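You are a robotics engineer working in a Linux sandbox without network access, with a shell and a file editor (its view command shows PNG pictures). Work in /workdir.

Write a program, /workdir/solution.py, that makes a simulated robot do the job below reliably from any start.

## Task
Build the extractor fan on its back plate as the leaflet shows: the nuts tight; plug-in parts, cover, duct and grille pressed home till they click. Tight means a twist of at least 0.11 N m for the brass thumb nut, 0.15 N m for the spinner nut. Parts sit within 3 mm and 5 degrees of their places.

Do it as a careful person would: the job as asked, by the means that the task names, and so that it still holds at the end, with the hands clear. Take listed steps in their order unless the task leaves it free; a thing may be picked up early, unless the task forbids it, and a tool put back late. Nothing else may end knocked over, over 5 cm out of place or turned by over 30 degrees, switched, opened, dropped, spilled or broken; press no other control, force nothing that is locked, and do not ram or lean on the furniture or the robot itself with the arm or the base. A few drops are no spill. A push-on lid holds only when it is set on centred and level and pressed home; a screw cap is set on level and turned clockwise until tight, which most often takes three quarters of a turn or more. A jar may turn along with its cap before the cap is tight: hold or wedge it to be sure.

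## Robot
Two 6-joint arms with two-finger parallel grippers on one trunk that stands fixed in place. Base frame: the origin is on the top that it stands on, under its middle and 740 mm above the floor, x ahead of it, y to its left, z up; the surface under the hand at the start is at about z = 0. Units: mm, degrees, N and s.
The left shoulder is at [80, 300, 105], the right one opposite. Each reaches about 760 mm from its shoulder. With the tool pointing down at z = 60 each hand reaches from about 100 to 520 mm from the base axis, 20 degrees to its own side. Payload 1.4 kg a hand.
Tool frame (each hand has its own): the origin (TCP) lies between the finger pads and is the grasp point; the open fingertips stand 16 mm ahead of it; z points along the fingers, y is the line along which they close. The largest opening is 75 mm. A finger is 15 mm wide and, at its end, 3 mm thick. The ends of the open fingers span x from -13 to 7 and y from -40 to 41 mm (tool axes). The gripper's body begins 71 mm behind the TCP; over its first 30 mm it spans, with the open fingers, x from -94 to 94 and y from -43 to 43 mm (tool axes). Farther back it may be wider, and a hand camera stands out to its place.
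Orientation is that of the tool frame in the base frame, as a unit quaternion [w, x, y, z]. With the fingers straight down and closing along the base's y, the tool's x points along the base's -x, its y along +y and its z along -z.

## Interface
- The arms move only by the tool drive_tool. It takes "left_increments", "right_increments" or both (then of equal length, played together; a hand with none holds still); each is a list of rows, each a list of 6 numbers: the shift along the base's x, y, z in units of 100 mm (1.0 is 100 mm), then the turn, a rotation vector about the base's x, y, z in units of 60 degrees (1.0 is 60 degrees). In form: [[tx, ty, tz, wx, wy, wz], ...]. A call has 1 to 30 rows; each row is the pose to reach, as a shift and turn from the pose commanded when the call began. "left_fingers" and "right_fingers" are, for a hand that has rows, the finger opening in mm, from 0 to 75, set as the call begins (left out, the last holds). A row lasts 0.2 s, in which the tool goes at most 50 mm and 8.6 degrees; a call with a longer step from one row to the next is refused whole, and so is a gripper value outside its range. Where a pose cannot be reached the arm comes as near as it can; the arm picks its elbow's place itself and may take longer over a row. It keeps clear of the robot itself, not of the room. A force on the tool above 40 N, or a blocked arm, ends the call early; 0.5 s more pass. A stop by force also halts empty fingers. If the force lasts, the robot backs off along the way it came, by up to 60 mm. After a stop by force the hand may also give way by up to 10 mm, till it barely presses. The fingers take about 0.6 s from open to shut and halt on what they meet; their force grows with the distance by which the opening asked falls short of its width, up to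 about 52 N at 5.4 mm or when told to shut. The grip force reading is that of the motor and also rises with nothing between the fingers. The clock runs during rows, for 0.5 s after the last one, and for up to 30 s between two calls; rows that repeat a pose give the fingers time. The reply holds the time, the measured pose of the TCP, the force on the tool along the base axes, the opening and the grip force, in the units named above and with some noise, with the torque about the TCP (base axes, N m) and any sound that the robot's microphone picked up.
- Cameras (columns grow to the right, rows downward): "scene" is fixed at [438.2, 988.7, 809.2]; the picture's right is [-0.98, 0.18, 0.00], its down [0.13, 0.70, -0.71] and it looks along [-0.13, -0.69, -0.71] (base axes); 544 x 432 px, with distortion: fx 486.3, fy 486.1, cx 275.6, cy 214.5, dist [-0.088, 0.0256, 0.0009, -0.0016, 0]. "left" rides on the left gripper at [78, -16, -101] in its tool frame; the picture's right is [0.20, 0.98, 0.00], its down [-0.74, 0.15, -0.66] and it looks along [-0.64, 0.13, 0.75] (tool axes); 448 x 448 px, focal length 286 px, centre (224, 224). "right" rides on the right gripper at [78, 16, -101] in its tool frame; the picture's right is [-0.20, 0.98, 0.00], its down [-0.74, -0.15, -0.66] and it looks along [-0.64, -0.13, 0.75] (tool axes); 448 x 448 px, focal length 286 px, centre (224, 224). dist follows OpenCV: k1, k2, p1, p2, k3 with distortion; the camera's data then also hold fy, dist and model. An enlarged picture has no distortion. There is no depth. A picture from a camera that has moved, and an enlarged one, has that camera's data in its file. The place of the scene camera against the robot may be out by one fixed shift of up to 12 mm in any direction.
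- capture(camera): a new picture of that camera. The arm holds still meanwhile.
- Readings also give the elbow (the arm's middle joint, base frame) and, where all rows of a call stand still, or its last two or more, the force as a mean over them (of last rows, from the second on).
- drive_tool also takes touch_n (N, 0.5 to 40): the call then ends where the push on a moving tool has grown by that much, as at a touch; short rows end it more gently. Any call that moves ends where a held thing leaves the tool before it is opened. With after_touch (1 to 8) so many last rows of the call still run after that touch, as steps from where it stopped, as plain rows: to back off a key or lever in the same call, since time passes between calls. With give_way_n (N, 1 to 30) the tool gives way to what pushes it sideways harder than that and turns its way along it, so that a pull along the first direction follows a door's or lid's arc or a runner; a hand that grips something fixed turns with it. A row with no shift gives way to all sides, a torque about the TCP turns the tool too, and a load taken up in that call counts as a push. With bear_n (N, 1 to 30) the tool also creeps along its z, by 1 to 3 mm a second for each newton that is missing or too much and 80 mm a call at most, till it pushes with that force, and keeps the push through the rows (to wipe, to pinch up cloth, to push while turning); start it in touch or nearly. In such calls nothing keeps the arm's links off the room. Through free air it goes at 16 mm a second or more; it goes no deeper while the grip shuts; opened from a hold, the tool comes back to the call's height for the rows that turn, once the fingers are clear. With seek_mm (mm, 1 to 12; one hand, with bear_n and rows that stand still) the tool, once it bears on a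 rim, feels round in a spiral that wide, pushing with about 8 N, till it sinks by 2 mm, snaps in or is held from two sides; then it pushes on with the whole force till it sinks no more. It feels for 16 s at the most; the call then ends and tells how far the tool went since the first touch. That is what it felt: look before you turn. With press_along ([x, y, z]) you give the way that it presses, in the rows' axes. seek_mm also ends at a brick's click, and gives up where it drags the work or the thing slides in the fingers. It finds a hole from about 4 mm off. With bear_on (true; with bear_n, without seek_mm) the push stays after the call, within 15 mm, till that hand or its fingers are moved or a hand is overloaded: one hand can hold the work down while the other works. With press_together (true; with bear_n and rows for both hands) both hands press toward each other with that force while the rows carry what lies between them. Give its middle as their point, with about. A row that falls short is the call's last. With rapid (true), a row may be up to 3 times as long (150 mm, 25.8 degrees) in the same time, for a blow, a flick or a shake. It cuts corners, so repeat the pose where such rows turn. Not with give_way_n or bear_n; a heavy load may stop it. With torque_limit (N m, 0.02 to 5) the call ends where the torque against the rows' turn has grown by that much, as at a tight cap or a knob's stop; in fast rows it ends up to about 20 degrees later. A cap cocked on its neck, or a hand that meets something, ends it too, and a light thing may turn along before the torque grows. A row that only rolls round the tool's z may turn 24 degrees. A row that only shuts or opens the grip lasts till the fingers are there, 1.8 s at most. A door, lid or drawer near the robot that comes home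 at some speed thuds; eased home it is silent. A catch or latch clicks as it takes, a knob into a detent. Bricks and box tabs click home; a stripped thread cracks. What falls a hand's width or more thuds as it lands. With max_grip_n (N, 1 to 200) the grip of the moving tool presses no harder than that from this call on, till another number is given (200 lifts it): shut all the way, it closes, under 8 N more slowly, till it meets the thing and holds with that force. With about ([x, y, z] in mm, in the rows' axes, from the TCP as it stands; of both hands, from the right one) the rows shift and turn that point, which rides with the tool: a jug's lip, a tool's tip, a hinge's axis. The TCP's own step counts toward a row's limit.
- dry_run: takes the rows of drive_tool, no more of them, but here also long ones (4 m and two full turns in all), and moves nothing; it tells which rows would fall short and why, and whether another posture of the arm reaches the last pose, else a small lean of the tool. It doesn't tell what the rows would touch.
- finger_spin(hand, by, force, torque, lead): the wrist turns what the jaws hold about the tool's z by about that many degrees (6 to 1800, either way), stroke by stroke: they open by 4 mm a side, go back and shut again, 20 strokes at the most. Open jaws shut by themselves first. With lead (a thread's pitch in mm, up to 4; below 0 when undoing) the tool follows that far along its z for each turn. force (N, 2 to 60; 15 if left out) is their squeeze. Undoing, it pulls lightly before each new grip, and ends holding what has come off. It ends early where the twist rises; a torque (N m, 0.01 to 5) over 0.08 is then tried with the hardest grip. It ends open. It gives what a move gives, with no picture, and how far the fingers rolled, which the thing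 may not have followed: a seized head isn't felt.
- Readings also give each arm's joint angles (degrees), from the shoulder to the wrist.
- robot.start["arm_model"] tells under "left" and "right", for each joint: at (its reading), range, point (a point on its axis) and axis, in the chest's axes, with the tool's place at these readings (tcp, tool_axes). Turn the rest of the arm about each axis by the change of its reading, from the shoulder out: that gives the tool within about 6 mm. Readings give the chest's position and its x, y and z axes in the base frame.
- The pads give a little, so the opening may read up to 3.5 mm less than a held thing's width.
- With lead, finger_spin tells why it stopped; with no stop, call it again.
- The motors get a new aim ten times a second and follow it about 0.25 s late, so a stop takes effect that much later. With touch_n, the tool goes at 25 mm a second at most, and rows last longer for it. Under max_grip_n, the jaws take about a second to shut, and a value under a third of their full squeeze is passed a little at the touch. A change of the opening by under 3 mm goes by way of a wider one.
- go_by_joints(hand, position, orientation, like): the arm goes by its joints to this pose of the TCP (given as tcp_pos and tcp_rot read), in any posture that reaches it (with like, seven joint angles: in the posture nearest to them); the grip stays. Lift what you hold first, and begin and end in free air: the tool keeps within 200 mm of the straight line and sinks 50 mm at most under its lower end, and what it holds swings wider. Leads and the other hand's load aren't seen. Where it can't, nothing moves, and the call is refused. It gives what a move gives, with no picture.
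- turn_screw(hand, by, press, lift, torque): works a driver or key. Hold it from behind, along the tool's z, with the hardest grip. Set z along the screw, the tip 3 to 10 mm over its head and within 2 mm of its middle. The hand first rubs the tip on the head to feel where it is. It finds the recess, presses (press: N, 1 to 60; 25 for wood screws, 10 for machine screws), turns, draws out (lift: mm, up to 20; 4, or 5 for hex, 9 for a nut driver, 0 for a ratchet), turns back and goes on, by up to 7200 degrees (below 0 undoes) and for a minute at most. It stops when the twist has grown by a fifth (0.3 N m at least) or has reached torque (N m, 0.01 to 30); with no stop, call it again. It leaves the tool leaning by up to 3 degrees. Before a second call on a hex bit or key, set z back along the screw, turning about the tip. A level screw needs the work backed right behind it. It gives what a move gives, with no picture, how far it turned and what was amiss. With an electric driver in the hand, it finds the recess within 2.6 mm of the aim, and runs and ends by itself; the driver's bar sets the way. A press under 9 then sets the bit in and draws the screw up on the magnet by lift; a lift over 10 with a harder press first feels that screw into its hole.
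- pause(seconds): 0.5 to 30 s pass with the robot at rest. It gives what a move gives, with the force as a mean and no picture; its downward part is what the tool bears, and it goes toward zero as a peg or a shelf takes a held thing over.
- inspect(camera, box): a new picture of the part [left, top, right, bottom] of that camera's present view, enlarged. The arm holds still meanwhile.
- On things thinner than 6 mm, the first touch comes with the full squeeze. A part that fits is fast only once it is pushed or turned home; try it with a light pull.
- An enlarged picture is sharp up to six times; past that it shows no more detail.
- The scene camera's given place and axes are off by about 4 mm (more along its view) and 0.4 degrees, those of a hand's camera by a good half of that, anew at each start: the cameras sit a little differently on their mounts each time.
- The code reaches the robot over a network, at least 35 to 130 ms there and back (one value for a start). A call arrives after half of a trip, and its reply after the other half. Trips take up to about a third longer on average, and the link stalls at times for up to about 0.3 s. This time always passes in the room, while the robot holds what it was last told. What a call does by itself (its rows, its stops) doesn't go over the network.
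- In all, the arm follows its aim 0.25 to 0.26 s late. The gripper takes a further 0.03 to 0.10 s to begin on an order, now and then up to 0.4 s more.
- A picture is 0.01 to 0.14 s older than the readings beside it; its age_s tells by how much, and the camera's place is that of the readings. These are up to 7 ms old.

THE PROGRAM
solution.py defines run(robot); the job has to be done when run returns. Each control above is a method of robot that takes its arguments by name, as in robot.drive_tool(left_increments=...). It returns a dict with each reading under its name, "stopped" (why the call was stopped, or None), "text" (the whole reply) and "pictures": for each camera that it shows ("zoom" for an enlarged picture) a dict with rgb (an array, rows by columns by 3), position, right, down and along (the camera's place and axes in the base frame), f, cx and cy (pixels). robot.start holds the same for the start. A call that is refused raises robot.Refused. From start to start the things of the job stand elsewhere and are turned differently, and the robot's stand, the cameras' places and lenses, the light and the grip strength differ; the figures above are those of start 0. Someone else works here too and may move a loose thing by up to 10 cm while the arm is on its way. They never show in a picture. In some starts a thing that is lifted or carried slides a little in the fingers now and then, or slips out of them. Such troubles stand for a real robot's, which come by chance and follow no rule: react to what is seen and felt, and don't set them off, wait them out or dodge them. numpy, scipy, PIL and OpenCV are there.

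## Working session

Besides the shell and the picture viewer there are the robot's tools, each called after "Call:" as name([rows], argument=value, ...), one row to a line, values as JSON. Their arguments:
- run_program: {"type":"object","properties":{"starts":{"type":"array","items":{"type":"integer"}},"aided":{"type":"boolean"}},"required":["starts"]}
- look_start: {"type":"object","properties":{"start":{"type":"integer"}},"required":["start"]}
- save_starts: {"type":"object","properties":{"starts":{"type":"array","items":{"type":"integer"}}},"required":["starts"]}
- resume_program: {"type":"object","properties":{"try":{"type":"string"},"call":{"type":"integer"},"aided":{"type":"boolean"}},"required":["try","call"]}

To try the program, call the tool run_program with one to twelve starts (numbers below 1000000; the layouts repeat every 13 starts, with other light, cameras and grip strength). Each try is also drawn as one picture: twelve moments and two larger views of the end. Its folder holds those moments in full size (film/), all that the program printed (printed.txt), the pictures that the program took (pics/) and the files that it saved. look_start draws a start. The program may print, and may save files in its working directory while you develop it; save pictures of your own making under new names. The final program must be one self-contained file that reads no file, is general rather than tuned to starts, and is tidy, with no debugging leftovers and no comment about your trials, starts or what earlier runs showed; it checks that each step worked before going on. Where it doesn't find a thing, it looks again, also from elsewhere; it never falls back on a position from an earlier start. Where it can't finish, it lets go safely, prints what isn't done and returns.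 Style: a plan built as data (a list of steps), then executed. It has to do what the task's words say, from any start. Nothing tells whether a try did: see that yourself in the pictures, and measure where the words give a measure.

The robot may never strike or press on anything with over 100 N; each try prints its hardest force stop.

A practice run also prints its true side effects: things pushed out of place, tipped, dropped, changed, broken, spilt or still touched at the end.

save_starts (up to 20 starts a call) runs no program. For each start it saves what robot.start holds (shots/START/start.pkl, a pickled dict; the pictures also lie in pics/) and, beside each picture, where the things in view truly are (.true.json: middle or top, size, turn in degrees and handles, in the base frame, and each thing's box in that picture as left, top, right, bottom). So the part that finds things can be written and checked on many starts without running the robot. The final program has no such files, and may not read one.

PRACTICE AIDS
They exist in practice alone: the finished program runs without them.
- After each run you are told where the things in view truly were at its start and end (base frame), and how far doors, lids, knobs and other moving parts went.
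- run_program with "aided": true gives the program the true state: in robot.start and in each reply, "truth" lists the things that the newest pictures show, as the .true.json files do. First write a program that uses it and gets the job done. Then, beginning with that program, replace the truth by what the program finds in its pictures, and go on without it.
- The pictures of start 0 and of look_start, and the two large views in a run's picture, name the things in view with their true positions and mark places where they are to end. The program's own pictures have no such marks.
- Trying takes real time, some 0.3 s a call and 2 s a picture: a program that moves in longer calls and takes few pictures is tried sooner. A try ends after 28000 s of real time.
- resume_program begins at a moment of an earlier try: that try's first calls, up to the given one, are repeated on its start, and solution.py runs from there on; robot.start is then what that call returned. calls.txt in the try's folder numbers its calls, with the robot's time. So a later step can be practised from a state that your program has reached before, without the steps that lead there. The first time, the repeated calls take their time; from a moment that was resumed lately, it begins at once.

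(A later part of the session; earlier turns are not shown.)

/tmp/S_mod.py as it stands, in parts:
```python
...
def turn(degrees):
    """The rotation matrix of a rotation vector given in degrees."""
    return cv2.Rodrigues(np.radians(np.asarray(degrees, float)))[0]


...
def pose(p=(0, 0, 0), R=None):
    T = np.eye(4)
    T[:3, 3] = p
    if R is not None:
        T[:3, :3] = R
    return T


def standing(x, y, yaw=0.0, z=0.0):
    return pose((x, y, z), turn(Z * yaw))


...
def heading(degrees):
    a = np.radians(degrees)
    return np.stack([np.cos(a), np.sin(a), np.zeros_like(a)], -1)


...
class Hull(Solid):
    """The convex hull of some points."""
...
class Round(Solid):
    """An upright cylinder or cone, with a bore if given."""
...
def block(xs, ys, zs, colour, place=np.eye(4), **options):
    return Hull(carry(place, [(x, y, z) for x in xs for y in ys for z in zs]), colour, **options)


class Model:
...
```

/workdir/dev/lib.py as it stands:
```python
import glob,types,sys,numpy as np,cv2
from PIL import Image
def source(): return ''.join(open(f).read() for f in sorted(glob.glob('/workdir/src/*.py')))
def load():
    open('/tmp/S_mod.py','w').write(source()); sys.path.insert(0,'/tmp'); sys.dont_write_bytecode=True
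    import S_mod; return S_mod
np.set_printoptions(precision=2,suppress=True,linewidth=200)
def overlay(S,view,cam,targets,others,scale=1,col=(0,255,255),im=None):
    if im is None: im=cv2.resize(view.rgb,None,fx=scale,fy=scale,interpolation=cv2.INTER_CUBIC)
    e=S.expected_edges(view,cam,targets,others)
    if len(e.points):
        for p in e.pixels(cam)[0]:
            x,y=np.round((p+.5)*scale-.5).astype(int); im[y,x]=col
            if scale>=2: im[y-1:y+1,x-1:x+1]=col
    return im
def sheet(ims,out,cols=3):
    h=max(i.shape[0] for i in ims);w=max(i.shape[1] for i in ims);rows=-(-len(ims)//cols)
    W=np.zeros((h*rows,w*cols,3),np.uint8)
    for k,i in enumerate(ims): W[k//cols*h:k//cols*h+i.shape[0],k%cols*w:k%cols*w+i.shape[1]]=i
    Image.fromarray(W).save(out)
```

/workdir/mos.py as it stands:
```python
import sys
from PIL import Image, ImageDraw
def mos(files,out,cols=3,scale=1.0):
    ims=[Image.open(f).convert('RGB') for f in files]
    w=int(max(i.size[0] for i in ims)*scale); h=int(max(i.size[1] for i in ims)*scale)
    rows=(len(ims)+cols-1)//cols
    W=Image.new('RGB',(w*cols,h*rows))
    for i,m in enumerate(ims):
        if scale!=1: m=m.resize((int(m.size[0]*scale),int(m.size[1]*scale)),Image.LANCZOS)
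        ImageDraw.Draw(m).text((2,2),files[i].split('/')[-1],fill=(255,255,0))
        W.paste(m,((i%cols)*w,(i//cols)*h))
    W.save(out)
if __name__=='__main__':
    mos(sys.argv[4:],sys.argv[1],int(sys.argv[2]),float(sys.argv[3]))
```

View /workdir/start0/pics/000_scene.png

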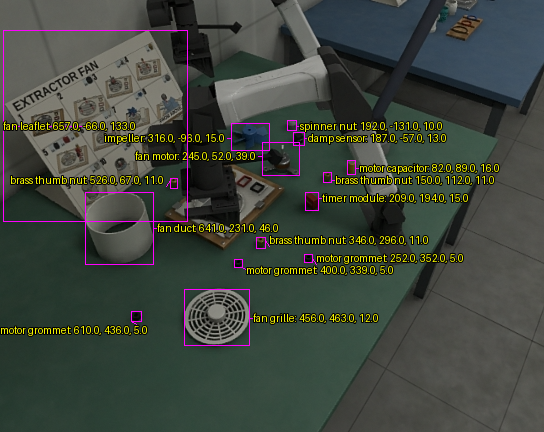

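```bash
cd /workdir; cat solution.py; cat dev/t7.py; cat dev/t5.py; ls runs/009_start0/pics | head -80; python3 -c "
import json
d=json.load(open('shots/0/pics/000_scene.true.json'))
print(type(d)); 
for t in (d if isinstance(d,list) else d.get('things',d)): print(t)
"
```

```text
import sys; sys.path.insert(0,'/workdir/dev')
from kin import *
import pickle
def run(robot):
    ch=Chain(1); log=[]
    T=pose(down(0),[400,220,75])
    r=robot.go_by_joints(hand='left',position=list(T[:3,3]),orientation=quat(T[:3,:3]))
    q0=ch.ik(T,[0,20,80,80,90,0]); cmd=T
    def go(qs,tag,**k):
        nonlocal cmd
        rows=[]
        for q in qs:
            U=ch.fk(q); rows.append([*((U[:3,3]-cmd[:3,3])/100),*(rotvec(U[:3,:3]@cmd[:3,:3].T)/np.radians(60))])
        r=robot.drive_tool(left_increments=rows,**k); cmd=U
        log.append((tag,qs,{k:v for k,v in r.items() if k not in('pictures','truth')}))
        return np.delete(r['left_joint angles'],2)
    q=go([q0]*3,'hold')
    for a in(.8,1.1,1.4,1.8,2.4):
        for s in(1,1,1,-1,-1,-1):
            d=s*a*np.array([.7,0,0,1,1,1]); q=go([q+d,q],'w %.1f'%(s*a))
    for a in(1.2,1.6,2.0,2.6):
        for s in(1,1,1,-1,-1,-1):
            d=s*a*np.array([0,1,1,0,0,0]); q=go([q+d,q],'s %.1f'%(s*a))
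    pickle.dump((q0,log),open('log.pkl','wb'))
from dimfit import *; S=load()
import pickle,json,sys
from types import SimpleNamespace as N
def fingers(w):
  def build(S,d):
    d=N(**d); secs=[(d.z0,d.a0,d.b0,d.t0,0),(0,d.a1,7,d.t1,0),(-12,d.a2,7,d.t2,0),(-48,d.a3,7,d.t3,d.g3)]; s=[]
    for g in(-1,1):
        for A,B in zip(secs,secs[1:]):
            s.append(S.Hull([(x,g*(w/2+d.o+y),z) for z,a,b,t,gp in(A,B) for x,y in((a,gp),(b,gp),(b,t),(a,gp+d.e))],(35,35,35),(35,35,35),bevel=.5,step=1.5))
    return S.Model(s)
  return build
D=dict(z0=15.5,a0=-7,b0=7,t0=2.5,a1=-20,t1=4,a2=-30,t2=6.5,a3=-55,t3=22,g3=0,o=0,e=2)
G=[]
mount={'left':S.twist([78.18,-16.14,-99.42,-34.37,-27.98,74.69]),'right':S.twist([78.18,16.12,-99.92,-29.53,-36.18,96.82])}
up=S.pose((0,0,500),S.DOWN)
for h in('left','right'):
    G=[]
    for i in range(13):
        d=pickle.load(open(f'../shots/{i}/start.pkl','rb')); v=S.View(d['pictures'][h]); c=up@mount[h]; B=[S.Body(fingers(75)(S,D),up)]
        sh,m=S.best_shift(S.expected_edges(v,c,B,[]),c,10); c=c@S.pose([*(-sh*.4),0])
        f=S.fit([v],c,B,[],up@mount[h],[1.5,1.5,1.5,.15,.15,.15],[2.5,2,1.5,1])
        G.append(dict(views=[v],cam=S.inverse(f.move)@c,T=up,prior=[1,1,1,.03,.03,.03]))
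    for it in range(3):
        Dh=dimfit(S,fingers(75),D if it==0 else Dh,'z0 a0 t0 a1 t1 a2 t2 a3 t3'.split(),G,[1.5,1,1],verbose=False)
        off=np.array([S.carry(S.inverse(up),g['cam'][:3,3])-mount[h][:3,3] for g in G]); print(off.mean(0),off.std(0))
        for g in G: g['cam']=S.shifted(g['cam'],-up[:3,:3]@off.mean(0)*(it<2))
    print(off.T)
    if h=='left':
        ims=[]
        for n,w in(('009_left',16.7),('010_zoom',16.7),('012_left',0),('013_zoom',0)):
            f=f'../runs/003_start6/pics/{n}.png'; p=json.load(open(f.replace('png','json'))); p['rgb']=np.array(Image.open(f).convert('RGB')); v=S.View(p)
            B=[S.Body(fingers(w)(S,Dh),up)]; ims.append(overlay(S,v,G[6]['cam'],B,[],1))
            f=S.fit([v],G[6]['cam'],B,[],up@mount[h],[1.5,1.5,1.5,.15,.15,.15],[2,1.5,1]); print(S.gap(G[6]['cam'],S.inverse(f.move)@G[6]['cam']),f.match,f.spread)
    ims.append(overlay(S,G[6]['views'][0],G[6]['cam'],[S.Body(fingers(75)(S,Dh),up)],[],1))
sheet(ims,'/tmp/a.png',3)
from dimfit import *; S=load()
import pickle,glob,json,sys
from parts_par import *
from cam import load as ld
T6={t['name']+str(t['centre'][0]):t for t in json.load(open('../shots/6/pics/000_scene.true.json'))['things']}
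obs=[]
for f in sorted(glob.glob('../runs/009*/log.pkl')):
    obs+=[(t,p,'s') for t,p in pickle.load(open(f,'rb'))]
key={'grommet':'motor grommet278.0','nut':'brass thumb nut244.0','spinner':'spinner nut229.0','sensor':'damp sensor233.0','timer':'timer module504.0','grille':'fan grille303.0','duct':'fan duct501.0','cap':'motor capacitor267.0','motor':'fan motor374.0','impeller':'impeller510.0','cover':'wiring cover534.0'}
for n,h,r,p in pickle.load(open('../runs/007_start6/log.pkl','rb')):
    if n in key: obs.append((T6[key[n]],p[1],'h'))
for n,i in(('motor',17),('impeller',18),('nut',19),('spinner',19),('duct',20),('cover',21)):
    f=f'../runs/002_start6/pics/0{i}_zoom.png'; p=json.load(open(f.replace('png','json'))); p['rgb']=np.array(Image.open(f).convert('RGB')); obs.append((T6[key[n]],p,'s'))
ims=[]
for name in PAR:
    if len(sys.argv)>1 and not any(a in name for a in sys.argv[1:]): continue
    build,D,free=PAR[name]; M=build(S,D); G=[]
    for t,p,kind in obs:
        if t['name']!=name: continue
        v=S.View(p); best=None
        for off in([0,0],[0,-11])[:2 if 'fan motor' in name else 1]:
          for dy in(0,30)[:2 if name=='impeller' else 1]:
            T=S.standing(*t['centre'][:2],t['yaw']+dy)@S.pose([*off,0]); B=[S.Body(M,T)]; c=v.read
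            if kind=='h' and p['position'][1]>100: c=S.pose(c[:3,3]+[-6,6,0],S.turn([0,4,-1.3])@c[:3,:3])
            e=S.expected_edges(v,c,B,[])
            if len(e.points)<20: continue
            sc=v.f/S.norm(c[:3,3]-T[:3,3])
            for span in(28*sc,4*sc):
                sh,m=S.best_shift(S.expected_edges(v,c,B,[]),c,span); c=c@S.pose([*(-sh/sc),0])
            fr=S.pose(B[0].middle,c[:3,:3])
            f=S.fit([v],c,B,[],fr,[5,5,10,2,2,2] if kind=='h' else [5,5,5,.3,.3,.5],[3,2,1.5,1])
            if best is None or f.match>best[0]: best=(f.match,S.inverse(f.move)@c,T,off,dy)
        if best and best[0]>.4: G.append(dict(views=[v],cam=best[1],T=best[2],prior=[2,2,2,.6,.6,.6] if kind=='h' else [3,3,1,.1,.1,.1]))
        print('   ',name,kind,best and ('%.2f'%best[0],best[3:]),end=';')
    print(); D=dimfit(S,build,D,free.split(),G,[2.5,2,1.5,1.5,1,1,.7,.7],verbose=False)
    for g in G[:1]+G[-2:]:
        im=overlay(S,g['views'][0],g['cam'],[S.Body(build(S,D),g['T'])],[],2); ims.append(cv2.resize(im,None,fx=.37,fy=.37,interpolation=cv2.INTER_AREA))
sheet(ims,'/tmp/a.png',3 if len(ims)<13 else 6)
000_left.json
000_left.png
000_right.json
000_right.png
000_scene.json
000_scene.png
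001_zoom.json
001_zoom.png
002_zoom.json
002_zoom.png
003_zoom.json
003_zoom.png
004_zoom.json
004_zoom.png
005_zoom.json
005_zoom.png
006_zoom.json
006_zoom.png
007_zoom.json
007_zoom.png
008_zoom.json
008_zoom.png
009_zoom.json
009_zoom.png
010_zoom.json
010_zoom.png
011_zoom.json
011_zoom.png
012_zoom.json
012_zoom.png
013_zoom.json
013_zoom.png
014_zoom.json
014_zoom.png
015_zoom.json
015_zoom.png
016_zoom.json
016_zoom.png
<class 'dict'>
{'name': 'motor grommet', 'centre': [252.0, 352.0, 5.0], 'size': [16.0, 16.0, 10.0], 'yaw': 73.0, 'tilt': 0, 'foot_top_z': [0.0, 10.0], 'box': [304, 254, 312, 262]}
{'name': 'motor grommet', 'centre': [400.0, 339.0, 5.0], 'size': [16.0, 16.0, 10.0], 'yaw': 39.0, 'tilt': 0, 'foot_top_z': [0.0, 10.0], 'box': [234, 259, 242, 267]}
{'name': 'motor grommet', 'centre': [610.0, 436.0, 5.0], 'size': [16.0, 16.0, 10.0], 'yaw': 153.0, 'tilt': 0, 'foot_top_z': [0.0, 10.0], 'box': [131, 311, 141, 321]}
{'name': 'fan motor', 'centre': [245.0, 52.0, 39.0], 'size': [94.0, 84.0, 78.0], 'yaw': 40.0, 'tilt': 0, 'foot_top_z': [0.0, 78.0], 'box': [262, 142, 299, 175]}
{'name': 'impeller', 'centre': [316.0, -96.0, 15.0], 'size': [107.0, 104.0, 30.0], 'yaw': -38.0, 'tilt': 0, 'foot_top_z': [0.0, 30.0], 'box': [231, 123, 269, 150]}
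{'name': 'brass thumb nut', 'centre': [526.0, 67.0, 11.0], 'size': [17.0, 17.0, 22.0], 'yaw': 112.0, 'tilt': 0, 'foot_top_z': [0.0, 22.0], 'box': [170, 178, 177, 188]}
{'name': 'brass thumb nut', 'centre': [150.0, 112.0, 11.0], 'size': [17.0, 17.0, 22.0], 'yaw': 102.0, 'tilt': 0, 'foot_top_z': [0.0, 22.0], 'box': [323, 172, 331, 182]}
{'name': 'brass thumb nut', 'centre': [346.0, 296.0, 11.0], 'size': [17.0, 17.0, 22.0], 'yaw': 115.0, 'tilt': 0, 'foot_top_z': [0.0, 22.0], 'box': [256, 237, 265, 248]}
{'name': 'spinner nut', 'centre': [192.0, -131.0, 10.0], 'size': [26.0, 26.0, 20.0], 'yaw': 129.0, 'tilt': 0, 'foot_top_z': [0.0, 20.0], 'box': [287, 120, 296, 130]}
{'name': 'motor capacitor', 'centre': [82.0, 89.0, 16.0], 'size': [18.0, 18.0, 32.0], 'yaw': 66.0, 'tilt': 0, 'foot_top_z': [0.0, 32.0], 'box': [347, 160, 355, 174]}
{'name': 'timer module', 'centre': [209.0, 194.0, 15.0], 'size': [28.0, 16.0, 30.0], 'yaw': -62.0, 'tilt': 0, 'foot_top_z': [0.0, 30.0], 'box': [305, 192, 318, 210]}
{'name': 'damp sensor', 'centre': [187.0, -57.0, 13.0], 'size': [20.0, 18.0, 26.0], 'yaw': 21.0, 'tilt': 0, 'foot_top_z': [0.0, 26.0], 'box': [293, 132, 304, 145]}
{'name': 'wiring cover', 'centre': [306.0, -297.0, 21.0], 'size': [44.0, 126.0, 42.0], 'yaw': -86.0, 'tilt': 0, 'foot_top_z': [0.0, 42.0]}
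{'name': 'fan duct', 'centre': [641.0, 231.0, 46.0], 'size': [125.0, 125.0, 92.0], 'yaw': -76.0, 'tilt': 0, 'foot_top_z': [0.0, 92.0], 'box': [85, 192, 153, 264]}
{'name': 'fan grille', 'centre': [456.0, 463.0, 12.0], 'size': [125.0, 125.0, 24.0], 'yaw': -57.0, 'tilt': 0, 'foot_top_z': [0.0, 24.0], 'box': [184, 289, 249, 345]}
{'name': 'fan leaflet', 'centre': [657.0, -66.0, 133.0], 'size': [420.0, 193.0, 265.0], 'yaw': -135.0, 'tilt': 0, 'foot_top_z': [0.0, 265.0], 'box': [3, 30, 187, 221]}
```

```bash
cd /workdir; cat > dev/maps.py <<'E'
import json,numpy as np,cv2
from lib import sheet
col={'motor grommet':(0,0,0),'fan motor':(120,60,20),'impeller':(0,60,255),'brass thumb nut':(220,160,0),'spinner nut':(120,120,120),'motor capacitor':(255,220,0),'timer module':(255,0,0),'damp sensor':(80,0,120),'wiring cover':(0,170,170),'fan duct':(0,160,0),'fan grille':(160,200,0),'fan leaflet':(200,120,200)}
ims=[];s=.36
for i in range(13):
    T=json.load(open(f'../shots/{i}/pics/000_scene.true.json'))['things']
    im=np.full((330,440,3),255,np.uint8)
    P=lambda x,y:(int(220-y*s),int(300-x*s))
    for y in(300,-300):
        cv2.circle(im,P(60,y),int(45*s),(150,150,150),-1); cv2.circle(im,P(60,y),int(465*s),(210,210,210),1)
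    cv2.circle(im,P(0,0),int(45*s),(150,150,150),-1)
    for t in T:
        x,y,_=t['centre'];a,b,_=t['size'];w=np.radians(t['yaw']);c=col[t['name']]
        if t['name'] in('fan duct','fan grille','impeller'): cv2.circle(im,P(x,y),int(a/2*s),c,2)
        else:
            pts=[P(x+u*a/2*np.cos(w)-v*b/2*np.sin(w),y+u*a/2*np.sin(w)+v*b/2*np.cos(w)) for u,v in((-1,-1),(1,-1),(1,1),(-1,1))]
            cv2.polylines(im,[np.array(pts)],True,c,2)
    cv2.putText(im,f'{i} n={len(T)}',(5,15),0,.5,(0,0,0)); cv2.rectangle(im,(0,0),(439,329),(0,0,0))
    ims.append(im)
sheet(ims,'/tmp/a.png',4)
E
cd dev; python3 maps.py; cd ..; python3 mos.py /tmp/b.png 4 0.8 shots/{1,2,3,4,5,7,8,9,10,11,12,6}/pics/000_scene.png
```

```text
(no output)
```

View /tmp/a.png

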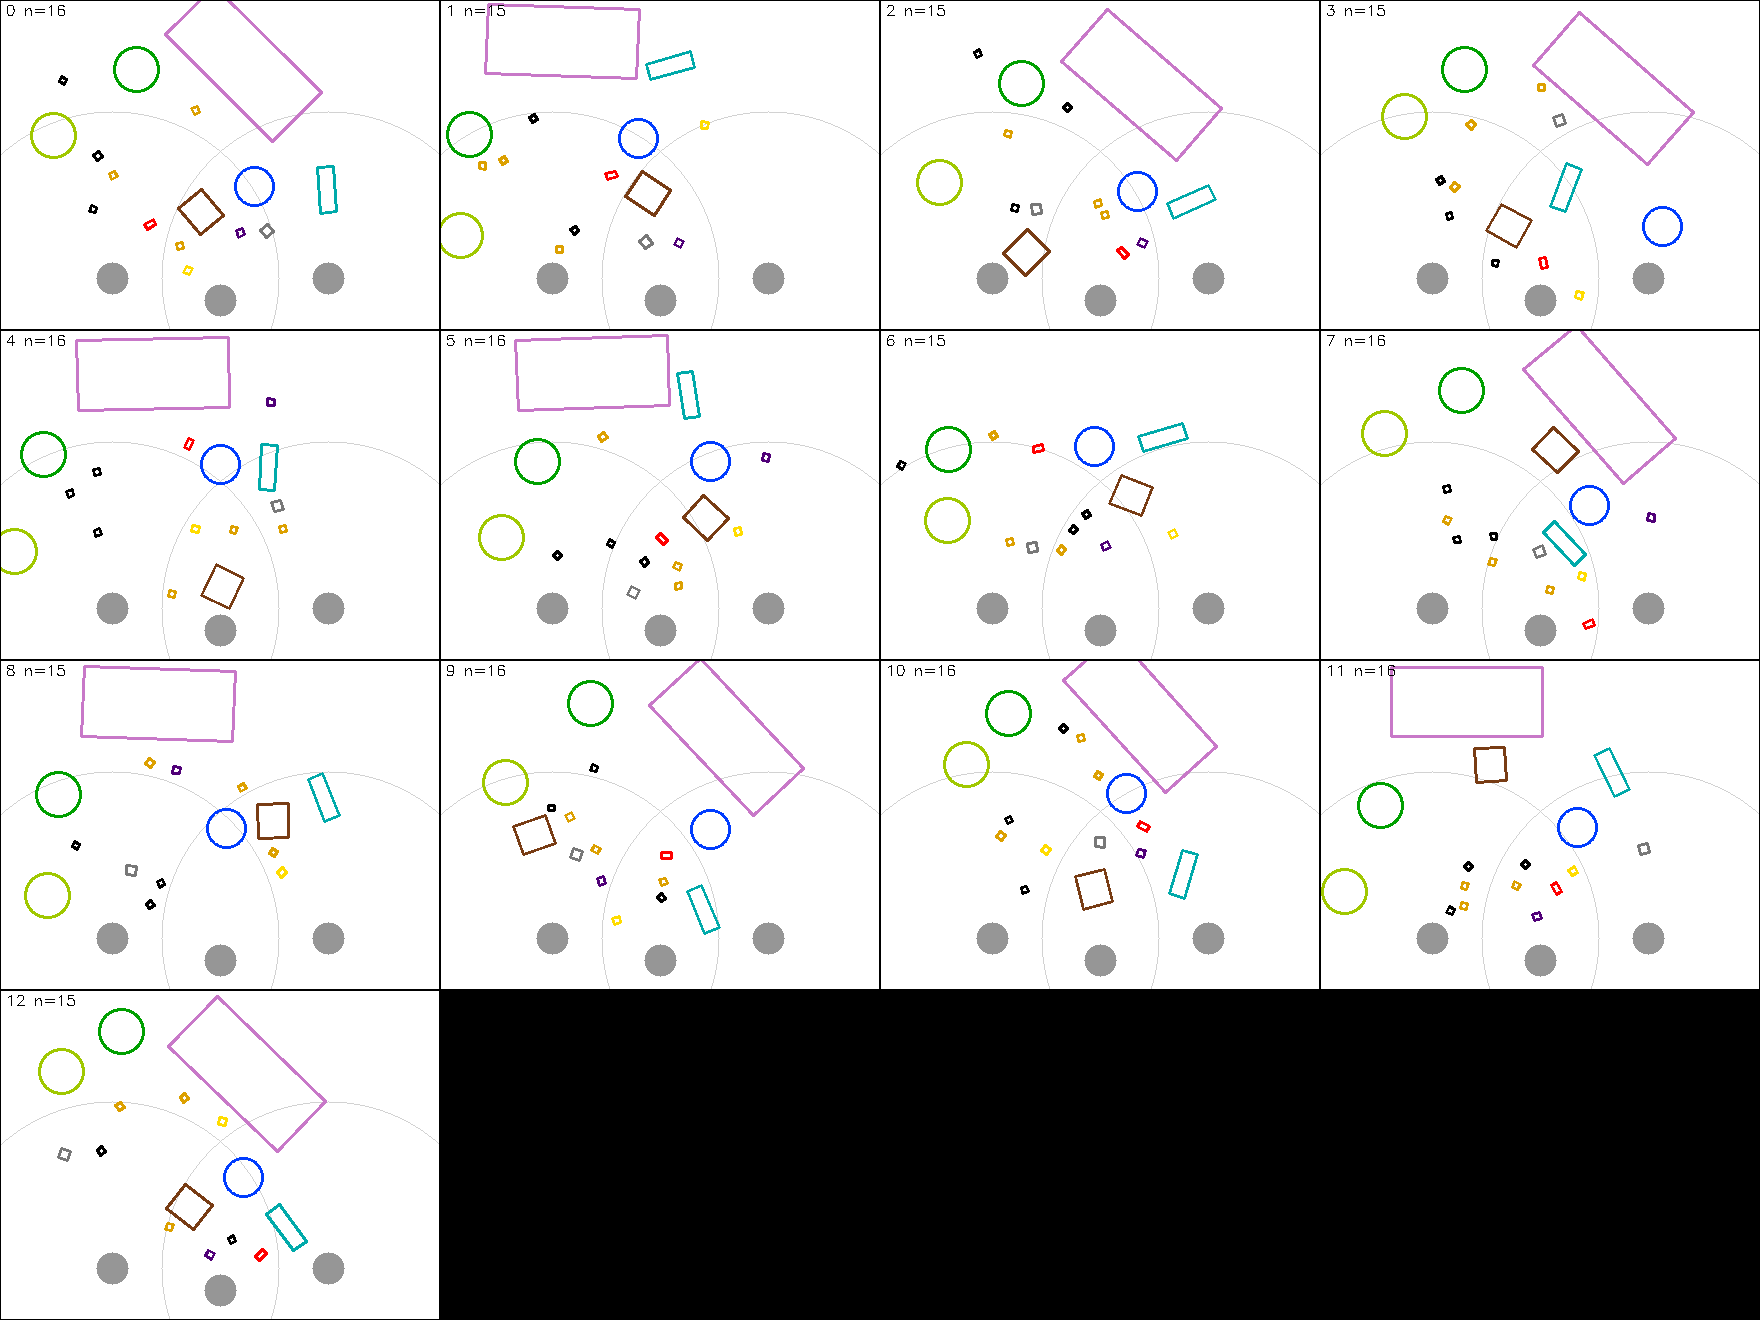

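View /tmp/b.png

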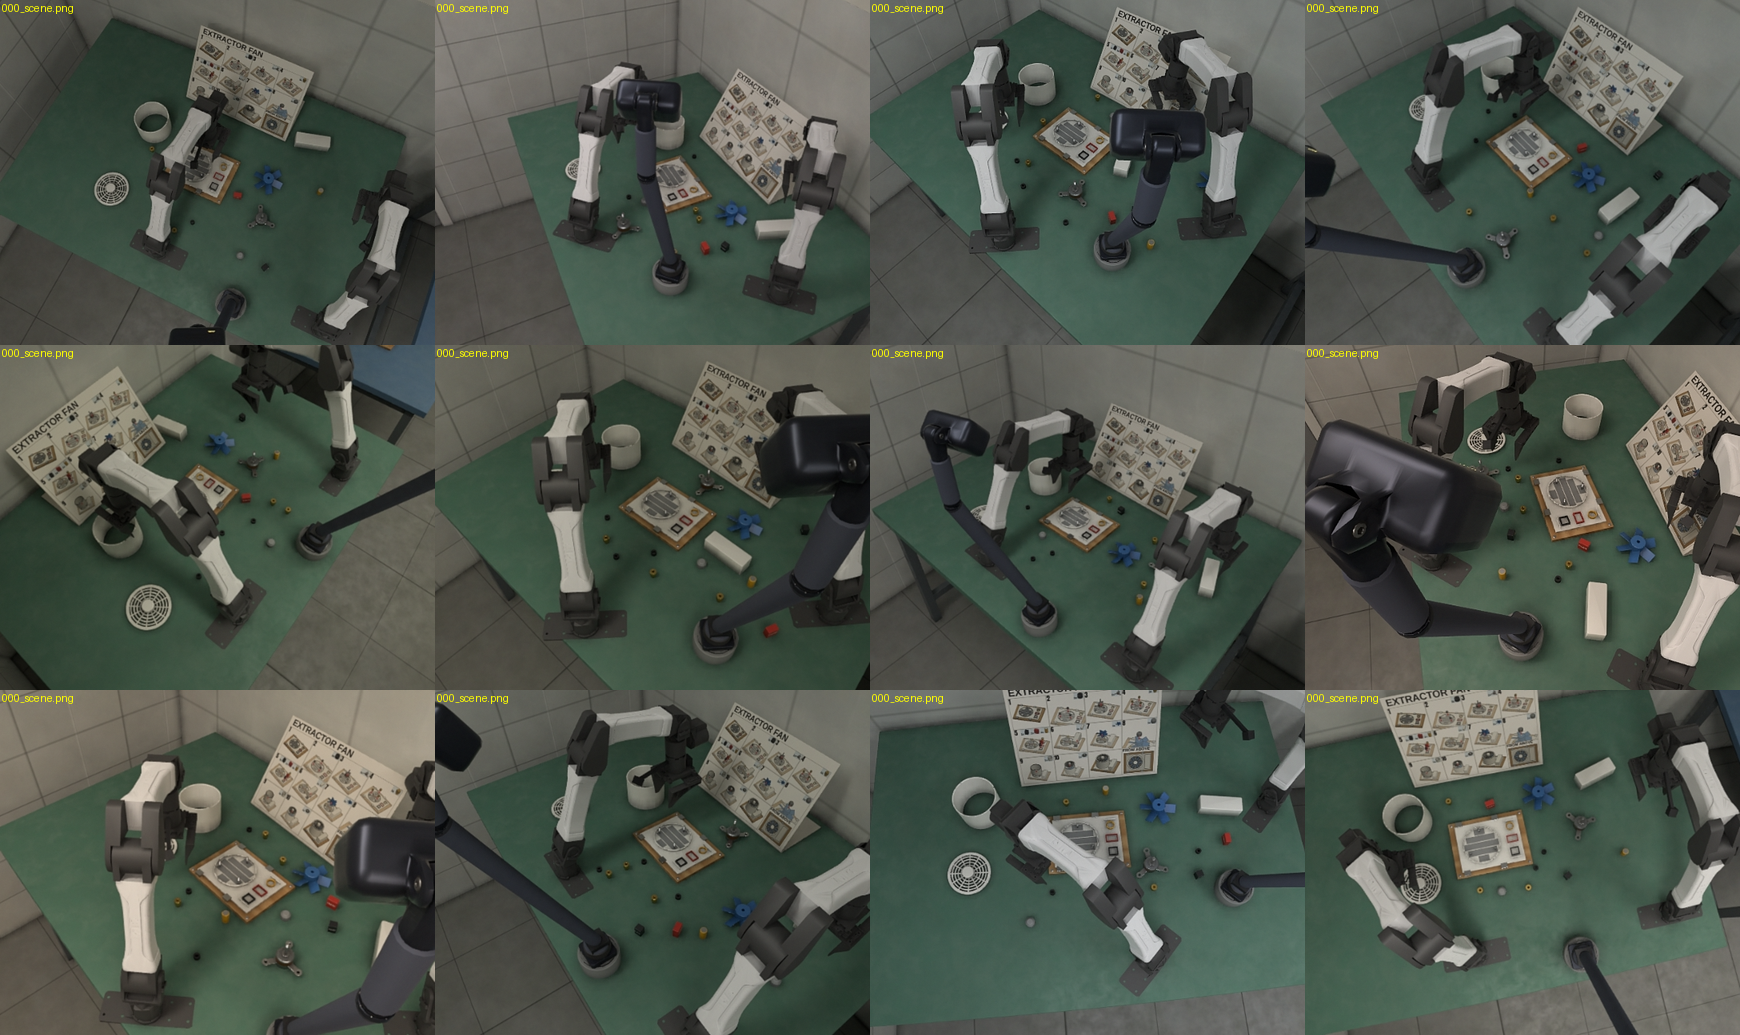

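```bash
cd /workdir; cat > src/c_models.py <<'E'


# ---------------------------------------------------------------------------------------------- models

TABLE, WHITE, WOOD, VENT = (58, 82, 68), (170, 168, 158), (135, 95, 55), (98, 98, 96)
RED, YELLOW, BLACK, BLUE = (135, 38, 35), (160, 118, 28), (30, 30, 30), (40, 70, 115)
BRASS, OLIVE, STEEL, COPPER, GREY = (150, 115, 45), (66, 64, 24), (92, 92, 90), (75, 42, 18), (115, 115, 112)

# The plate's frame lies on the table under the middle of the duct ring, with x toward the sockets.
DECK = 17.0
STUD_ANGLES = (90.0, 210.0, 330.0)
STUDS = 44 * heading(np.array(STUD_ANGLES))
STUD_TOP, RING_TOP, SOCKET_TOP, SOCKET_X = DECK + 24, DECK + 6, DECK + 6.7, 96.0


def plate_model():
    solids = [block((-92, 142), (-88, 88), (0, 12), WOOD, bevel=2, step=5),
              block((-73, 123), (-73, 73), (12, DECK), WHITE, bevel=2, step=5),
              Round(58.5, DECK, RING_TOP, WHITE, bore=55.3, bevel=0.4),
              Round(12.3, DECK, SOCKET_TOP, YELLOW, at=(SOCKET_X, 40), bore=9.55, bevel=0.3, step=2)]
    for k, half in zip(range(-2, 3), (16.15, 44.5, 53.1, 44.5, 16.15)):
        solids.append(block((-half, half), 21.03 * k + np.array([-9.42, 9.42]), (DECK - 1, DECK + 0.2), VENT,
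                            side=VENT, step=3))
    solids += [Round(3, DECK, STUD_TOP, STEEL, at=stud[:2], bevel=0.8) for stud in STUDS]
    for sign in (-1, 1):
        for y, a, b, colour in ((0, 14.5, 8.5, RED), (-40, 10.5, 9.5, BLACK)):
            for xs, ys in (((sign * a, sign * (a + 2.75)), (-b - 2.75, b + 2.75)),
                           ((-a, a), (sign * b, sign * (b + 2.75)))):
                solids.append(block(xs, ys, (DECK, SOCKET_TOP), colour, standing(SOCKET_X, y), bevel=0.5, step=2))
        solids.append(block((SOCKET_X - 18.5, SOCKET_X + 18.5), (sign * 56.5, sign * 59.5), (DECK, DECK + 5), WHITE,
                            bevel=0.5))
        solids += [block((x - 10, x + 10), (sign * 69, sign * 85), (12, DECK + 2), STEEL, bevel=0.8) for x in (-58, 55)]
    return Model(solids)


def motor_model():
    solids = [Round(21, 0, 15, STEEL, (50, 62, 55), bevel=0.5), Round(21.2, 15, 25, COPPER, COPPER),
              Round(21, 25, 32, STEEL, (70, 75, 70), bevel=1.5), Round(8.6, 32, 36, STEEL, bevel=0.5),
              Round(4, 36, 78, STEEL, (80, 88, 80), bevel=0.8)]
    for angle, stud in zip(STUD_ANGLES, STUDS):
        solids += [Round(9, 10, 12.5, STEEL, at=stud[:2], bore=3.7, bevel=0.3),
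                   block((15, 39), (-7, 7), (10, 12.5), STEEL, standing(0, 0, angle), bevel=0.5)]
    return Model(solids)


def impeller_model():
    blades = [block((15, 53), (-12.8, 12.8), (-0.9, 0.9), BLUE, standing(0, 0, angle, 9.4) @ pose(R=turn(32 * X)),
                    side=BLUE, bevel=0.5) for angle in range(0, 360, 60)]
    return Model([Round(19.3, 0, 30, BLUE, bore=4.1, bevel=1)] + blades)


def grille_model():
    rings = [Round(25 + 8.54 * k, 7.8, 10.3, WHITE, bore=22.1 + 8.54 * k, step=4) for k in range(4)]
    return Model([Round(58.5, 0, 7.8, WHITE, bore=54.65, bevel=0.3), Round(62.5, 7.8, 10.3, WHITE, bore=54.65, bevel=0.3),
                  Round(17.3, 7.8, 24, WHITE, bevel=1)] + rings)


MODELS = {
    "grommet": Model([Round(8, 0, 10, BLACK, (20, 20, 20), bore=3.4, bevel=0.6, step=1)]),
    "motor": motor_model(),
    "thumb nut": Model([Round(6.2, 0, 7, BRASS, OLIVE, bevel=0.4, step=1),
                        Round(8.45, 7, 22, BRASS, OLIVE, bore=3.2, bevel=0.5, step=1)]),
    "damp sensor": Model([block((-10, 10), (-9, 9), (0, 26), BLACK, bevel=1.3, step=1.3)]),
    "timer": Model([block((-14, 14), (-8, 8), (0, 30), RED, bevel=1, step=1.3)]),
    "capacitor": Model([Round(9, 0, 32, YELLOW, bevel=1.4, step=1), Round(7.45, 31, 32.1, VENT, VENT, step=1)]),
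    "cover": Model([block((-22, 22), (-63, 63), (0, 42), WHITE, bevel=2.3)]),
    "impeller": impeller_model(),
    "spinner nut": Model([Round(13, 0, 13, GREY, (70, 72, 70), bevel=0.5, step=1),
                          Round(13, 13, 20, GREY, GREY, top_radius=8, bevel=0.5, step=1)]),
    "duct": Model([Round(62.5, 0, 92, WHITE, bore=59.35, bevel=0.5)]),
    "grille": grille_model(),
}
PLATE = plate_model()

# Sections through a finger, in the tool's frame: z, the x of its back, and its thickness.
FINGER = ((16, -5.5, 2.0), (0, -19.5, 4.8), (-12, -28, 7), (-48, -54, 22))
TIP = FINGER[0][0]


def finger_model():
    return Model([Hull([(x, y, z) for z, back, thick in pair for x, y in ((back, 0), (7, 0), (7, thick), (back, 2))],
                       BLACK, BLACK, bevel=0.5, step=1.5) for pair in zip(FINGER, FINGER[1:])])
E
cat > /tmp/t.py <<'E'
import pickle,json
d=pickle.load(open('/workdir/shots/3/start.pkl','rb'))
print({k:v for k,v in d.items() if k not in('pictures','text','truth')})
print({k:v for k,v in d['pictures']['left'].items() if k!='rgb'})
E
python3 /tmp/t.py; ls runs/003_start6/pics | head -40;  python3 mos.py /tmp/b.png 3 1.2 shots/3/pics/000_left.png runs/003_start6/pics/{009_left,010_zoom,012_left,013_zoom}.png shots/3/pics/000_right.png
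```

```text
{'stopped': None, 'clock': 0.0, 'left_tcp_pos': [397.0, 294.5, 117.3], 'left_tcp_rot': [-0.003, -0.002, 1.0, -0.006], 'left_wrist_force': [0.5, -0.4, -0.5], 'left_moment': [-0.01, 0.0, 0.02], 'left_grip_width': 75.0, 'left_grasp_force': 0.0, 'left_joint angles': [0.5, 24.8, 0.0, 76.1, 79.4, 89.3, 0.7], 'left_elbow': [192.1, 298.4, 344.1], 'right_tcp_pos': [388.1, -220.0, 125.2], 'right_tcp_rot': [-0.006, -0.001, 1.0, 0.003], 'right_wrist_force': [-1.0, 0.2, -0.6], 'right_moment': [0.01, 0.0, -0.01], 'right_grip_width': 75.0, 'right_grasp_force': 0.0, 'right_joint angles': [11.9, 25.0, 0.0, 74.0, 81.5, 89.5, 11.8], 'right_elbow': [190.0, -273.7, 344.2], 'chest position': [-0.1, -0.1, 105.1], 'chest axes': [[1.0, 0.0, 0.0], [0.0, 1.0, 0.0], [0.0, 0.0, 1.0]], 'arm_model': {'left': {'at': [0.52, 24.78, 0.0, 76.1, 79.44, 89.33, 0.72], 'range': [[-148.0, 173.0], [-88.0, 118.0], [0.0, 0.0], [2.0, 175.0], [-88.0, 88.0], [2.0, 178.0], [-118.0, 118.0]], 'point': [[60.0, 300.0, -40.9], [80.0, 299.8, 0.0], [80.0, 299.8, 0.0], [190.7, 298.8, 239.7], [442.6, 296.5, 252.4], [481.6, 296.2, 178.2], [441.9, 296.2, 143.1]], 'axis': [[0.0, 0.0, -1.0], [0.009, 1.0, 0.0], [0.0, 0.0, 0.0], [0.009, 1.0, 0.0], [0.009, 1.0, 0.0], [0.9999, -0.009, -0.0057], [0.0058, 0.0116, 0.9999]], 'slides': [False, False, False, False, False, False, False], 'tcp': [397.2, 294.5, 12.4], 'tool_axes': [[-1.0, -0.0035, 0.0058], [-0.0036, 0.9999, -0.0116], [-0.0058, -0.0116, -0.9999]]}, 'right': {'at': [11.9, 25.0, 0.0, 74.04, 81.53, 89.49, 11.79], 'range': [[-148.0, 173.0], [-88.0, 118.0], [0.0, 0.0], [2.0, 175.0], [-88.0, 88.0], [2.0, 178.0], [-118.0, 118.0]], 'point': [[60.0, -300.0, -40.9], [79.6, -295.9, 0.0], [79.6, -295.9, 0.0], [188.8, -272.8, 239.3], [434.7, -221.0, 260.0], [472.7, -213.1, 185.6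], [433.6, -221.0, 150.7]], 'axis': [[0.0, 0.0, 1.0], [-0.2062, 0.9785, 0.0], [0.0, 0.0, 0.0], [-0.2062, 0.9785, 0.0], [-0.2062, 0.9785, 0.0], [-0.9785, -0.2061, 0.0101], [-0.0117, 0.0066, -0.9999]], 'slides': [False, False, False, False, False, False, False], 'tcp': [388.1, -220.2, 20.2], 'tool_axes': [[-0.9999, -0.0019, 0.0117], [-0.0018, 1.0, 0.0066], [-0.0117, 0.0066, -0.9999]]}}}
{'position': array([319.5, 279.7, 217.6]), 'right': array([-0.208 ,  0.9781, -0.0106]), 'down': array([0.7405, 0.1646, 0.6517]), 'along': array([ 0.6391,  0.1277, -0.7585]), 'f': 285.5, 'cx': 224.0, 'cy': 224.0, 'age_s': 0.039}
000_left.json
000_left.png
000_right.json
000_right.png
000_scene.json
000_scene.png
002_left.json
002_left.png
007_left.json
007_left.png
009_left.json
009_left.png
010_zoom.json
010_zoom.png
012_left.json
012_left.png
013_zoom.json
013_zoom.png
014_scene.json
014_scene.png
```

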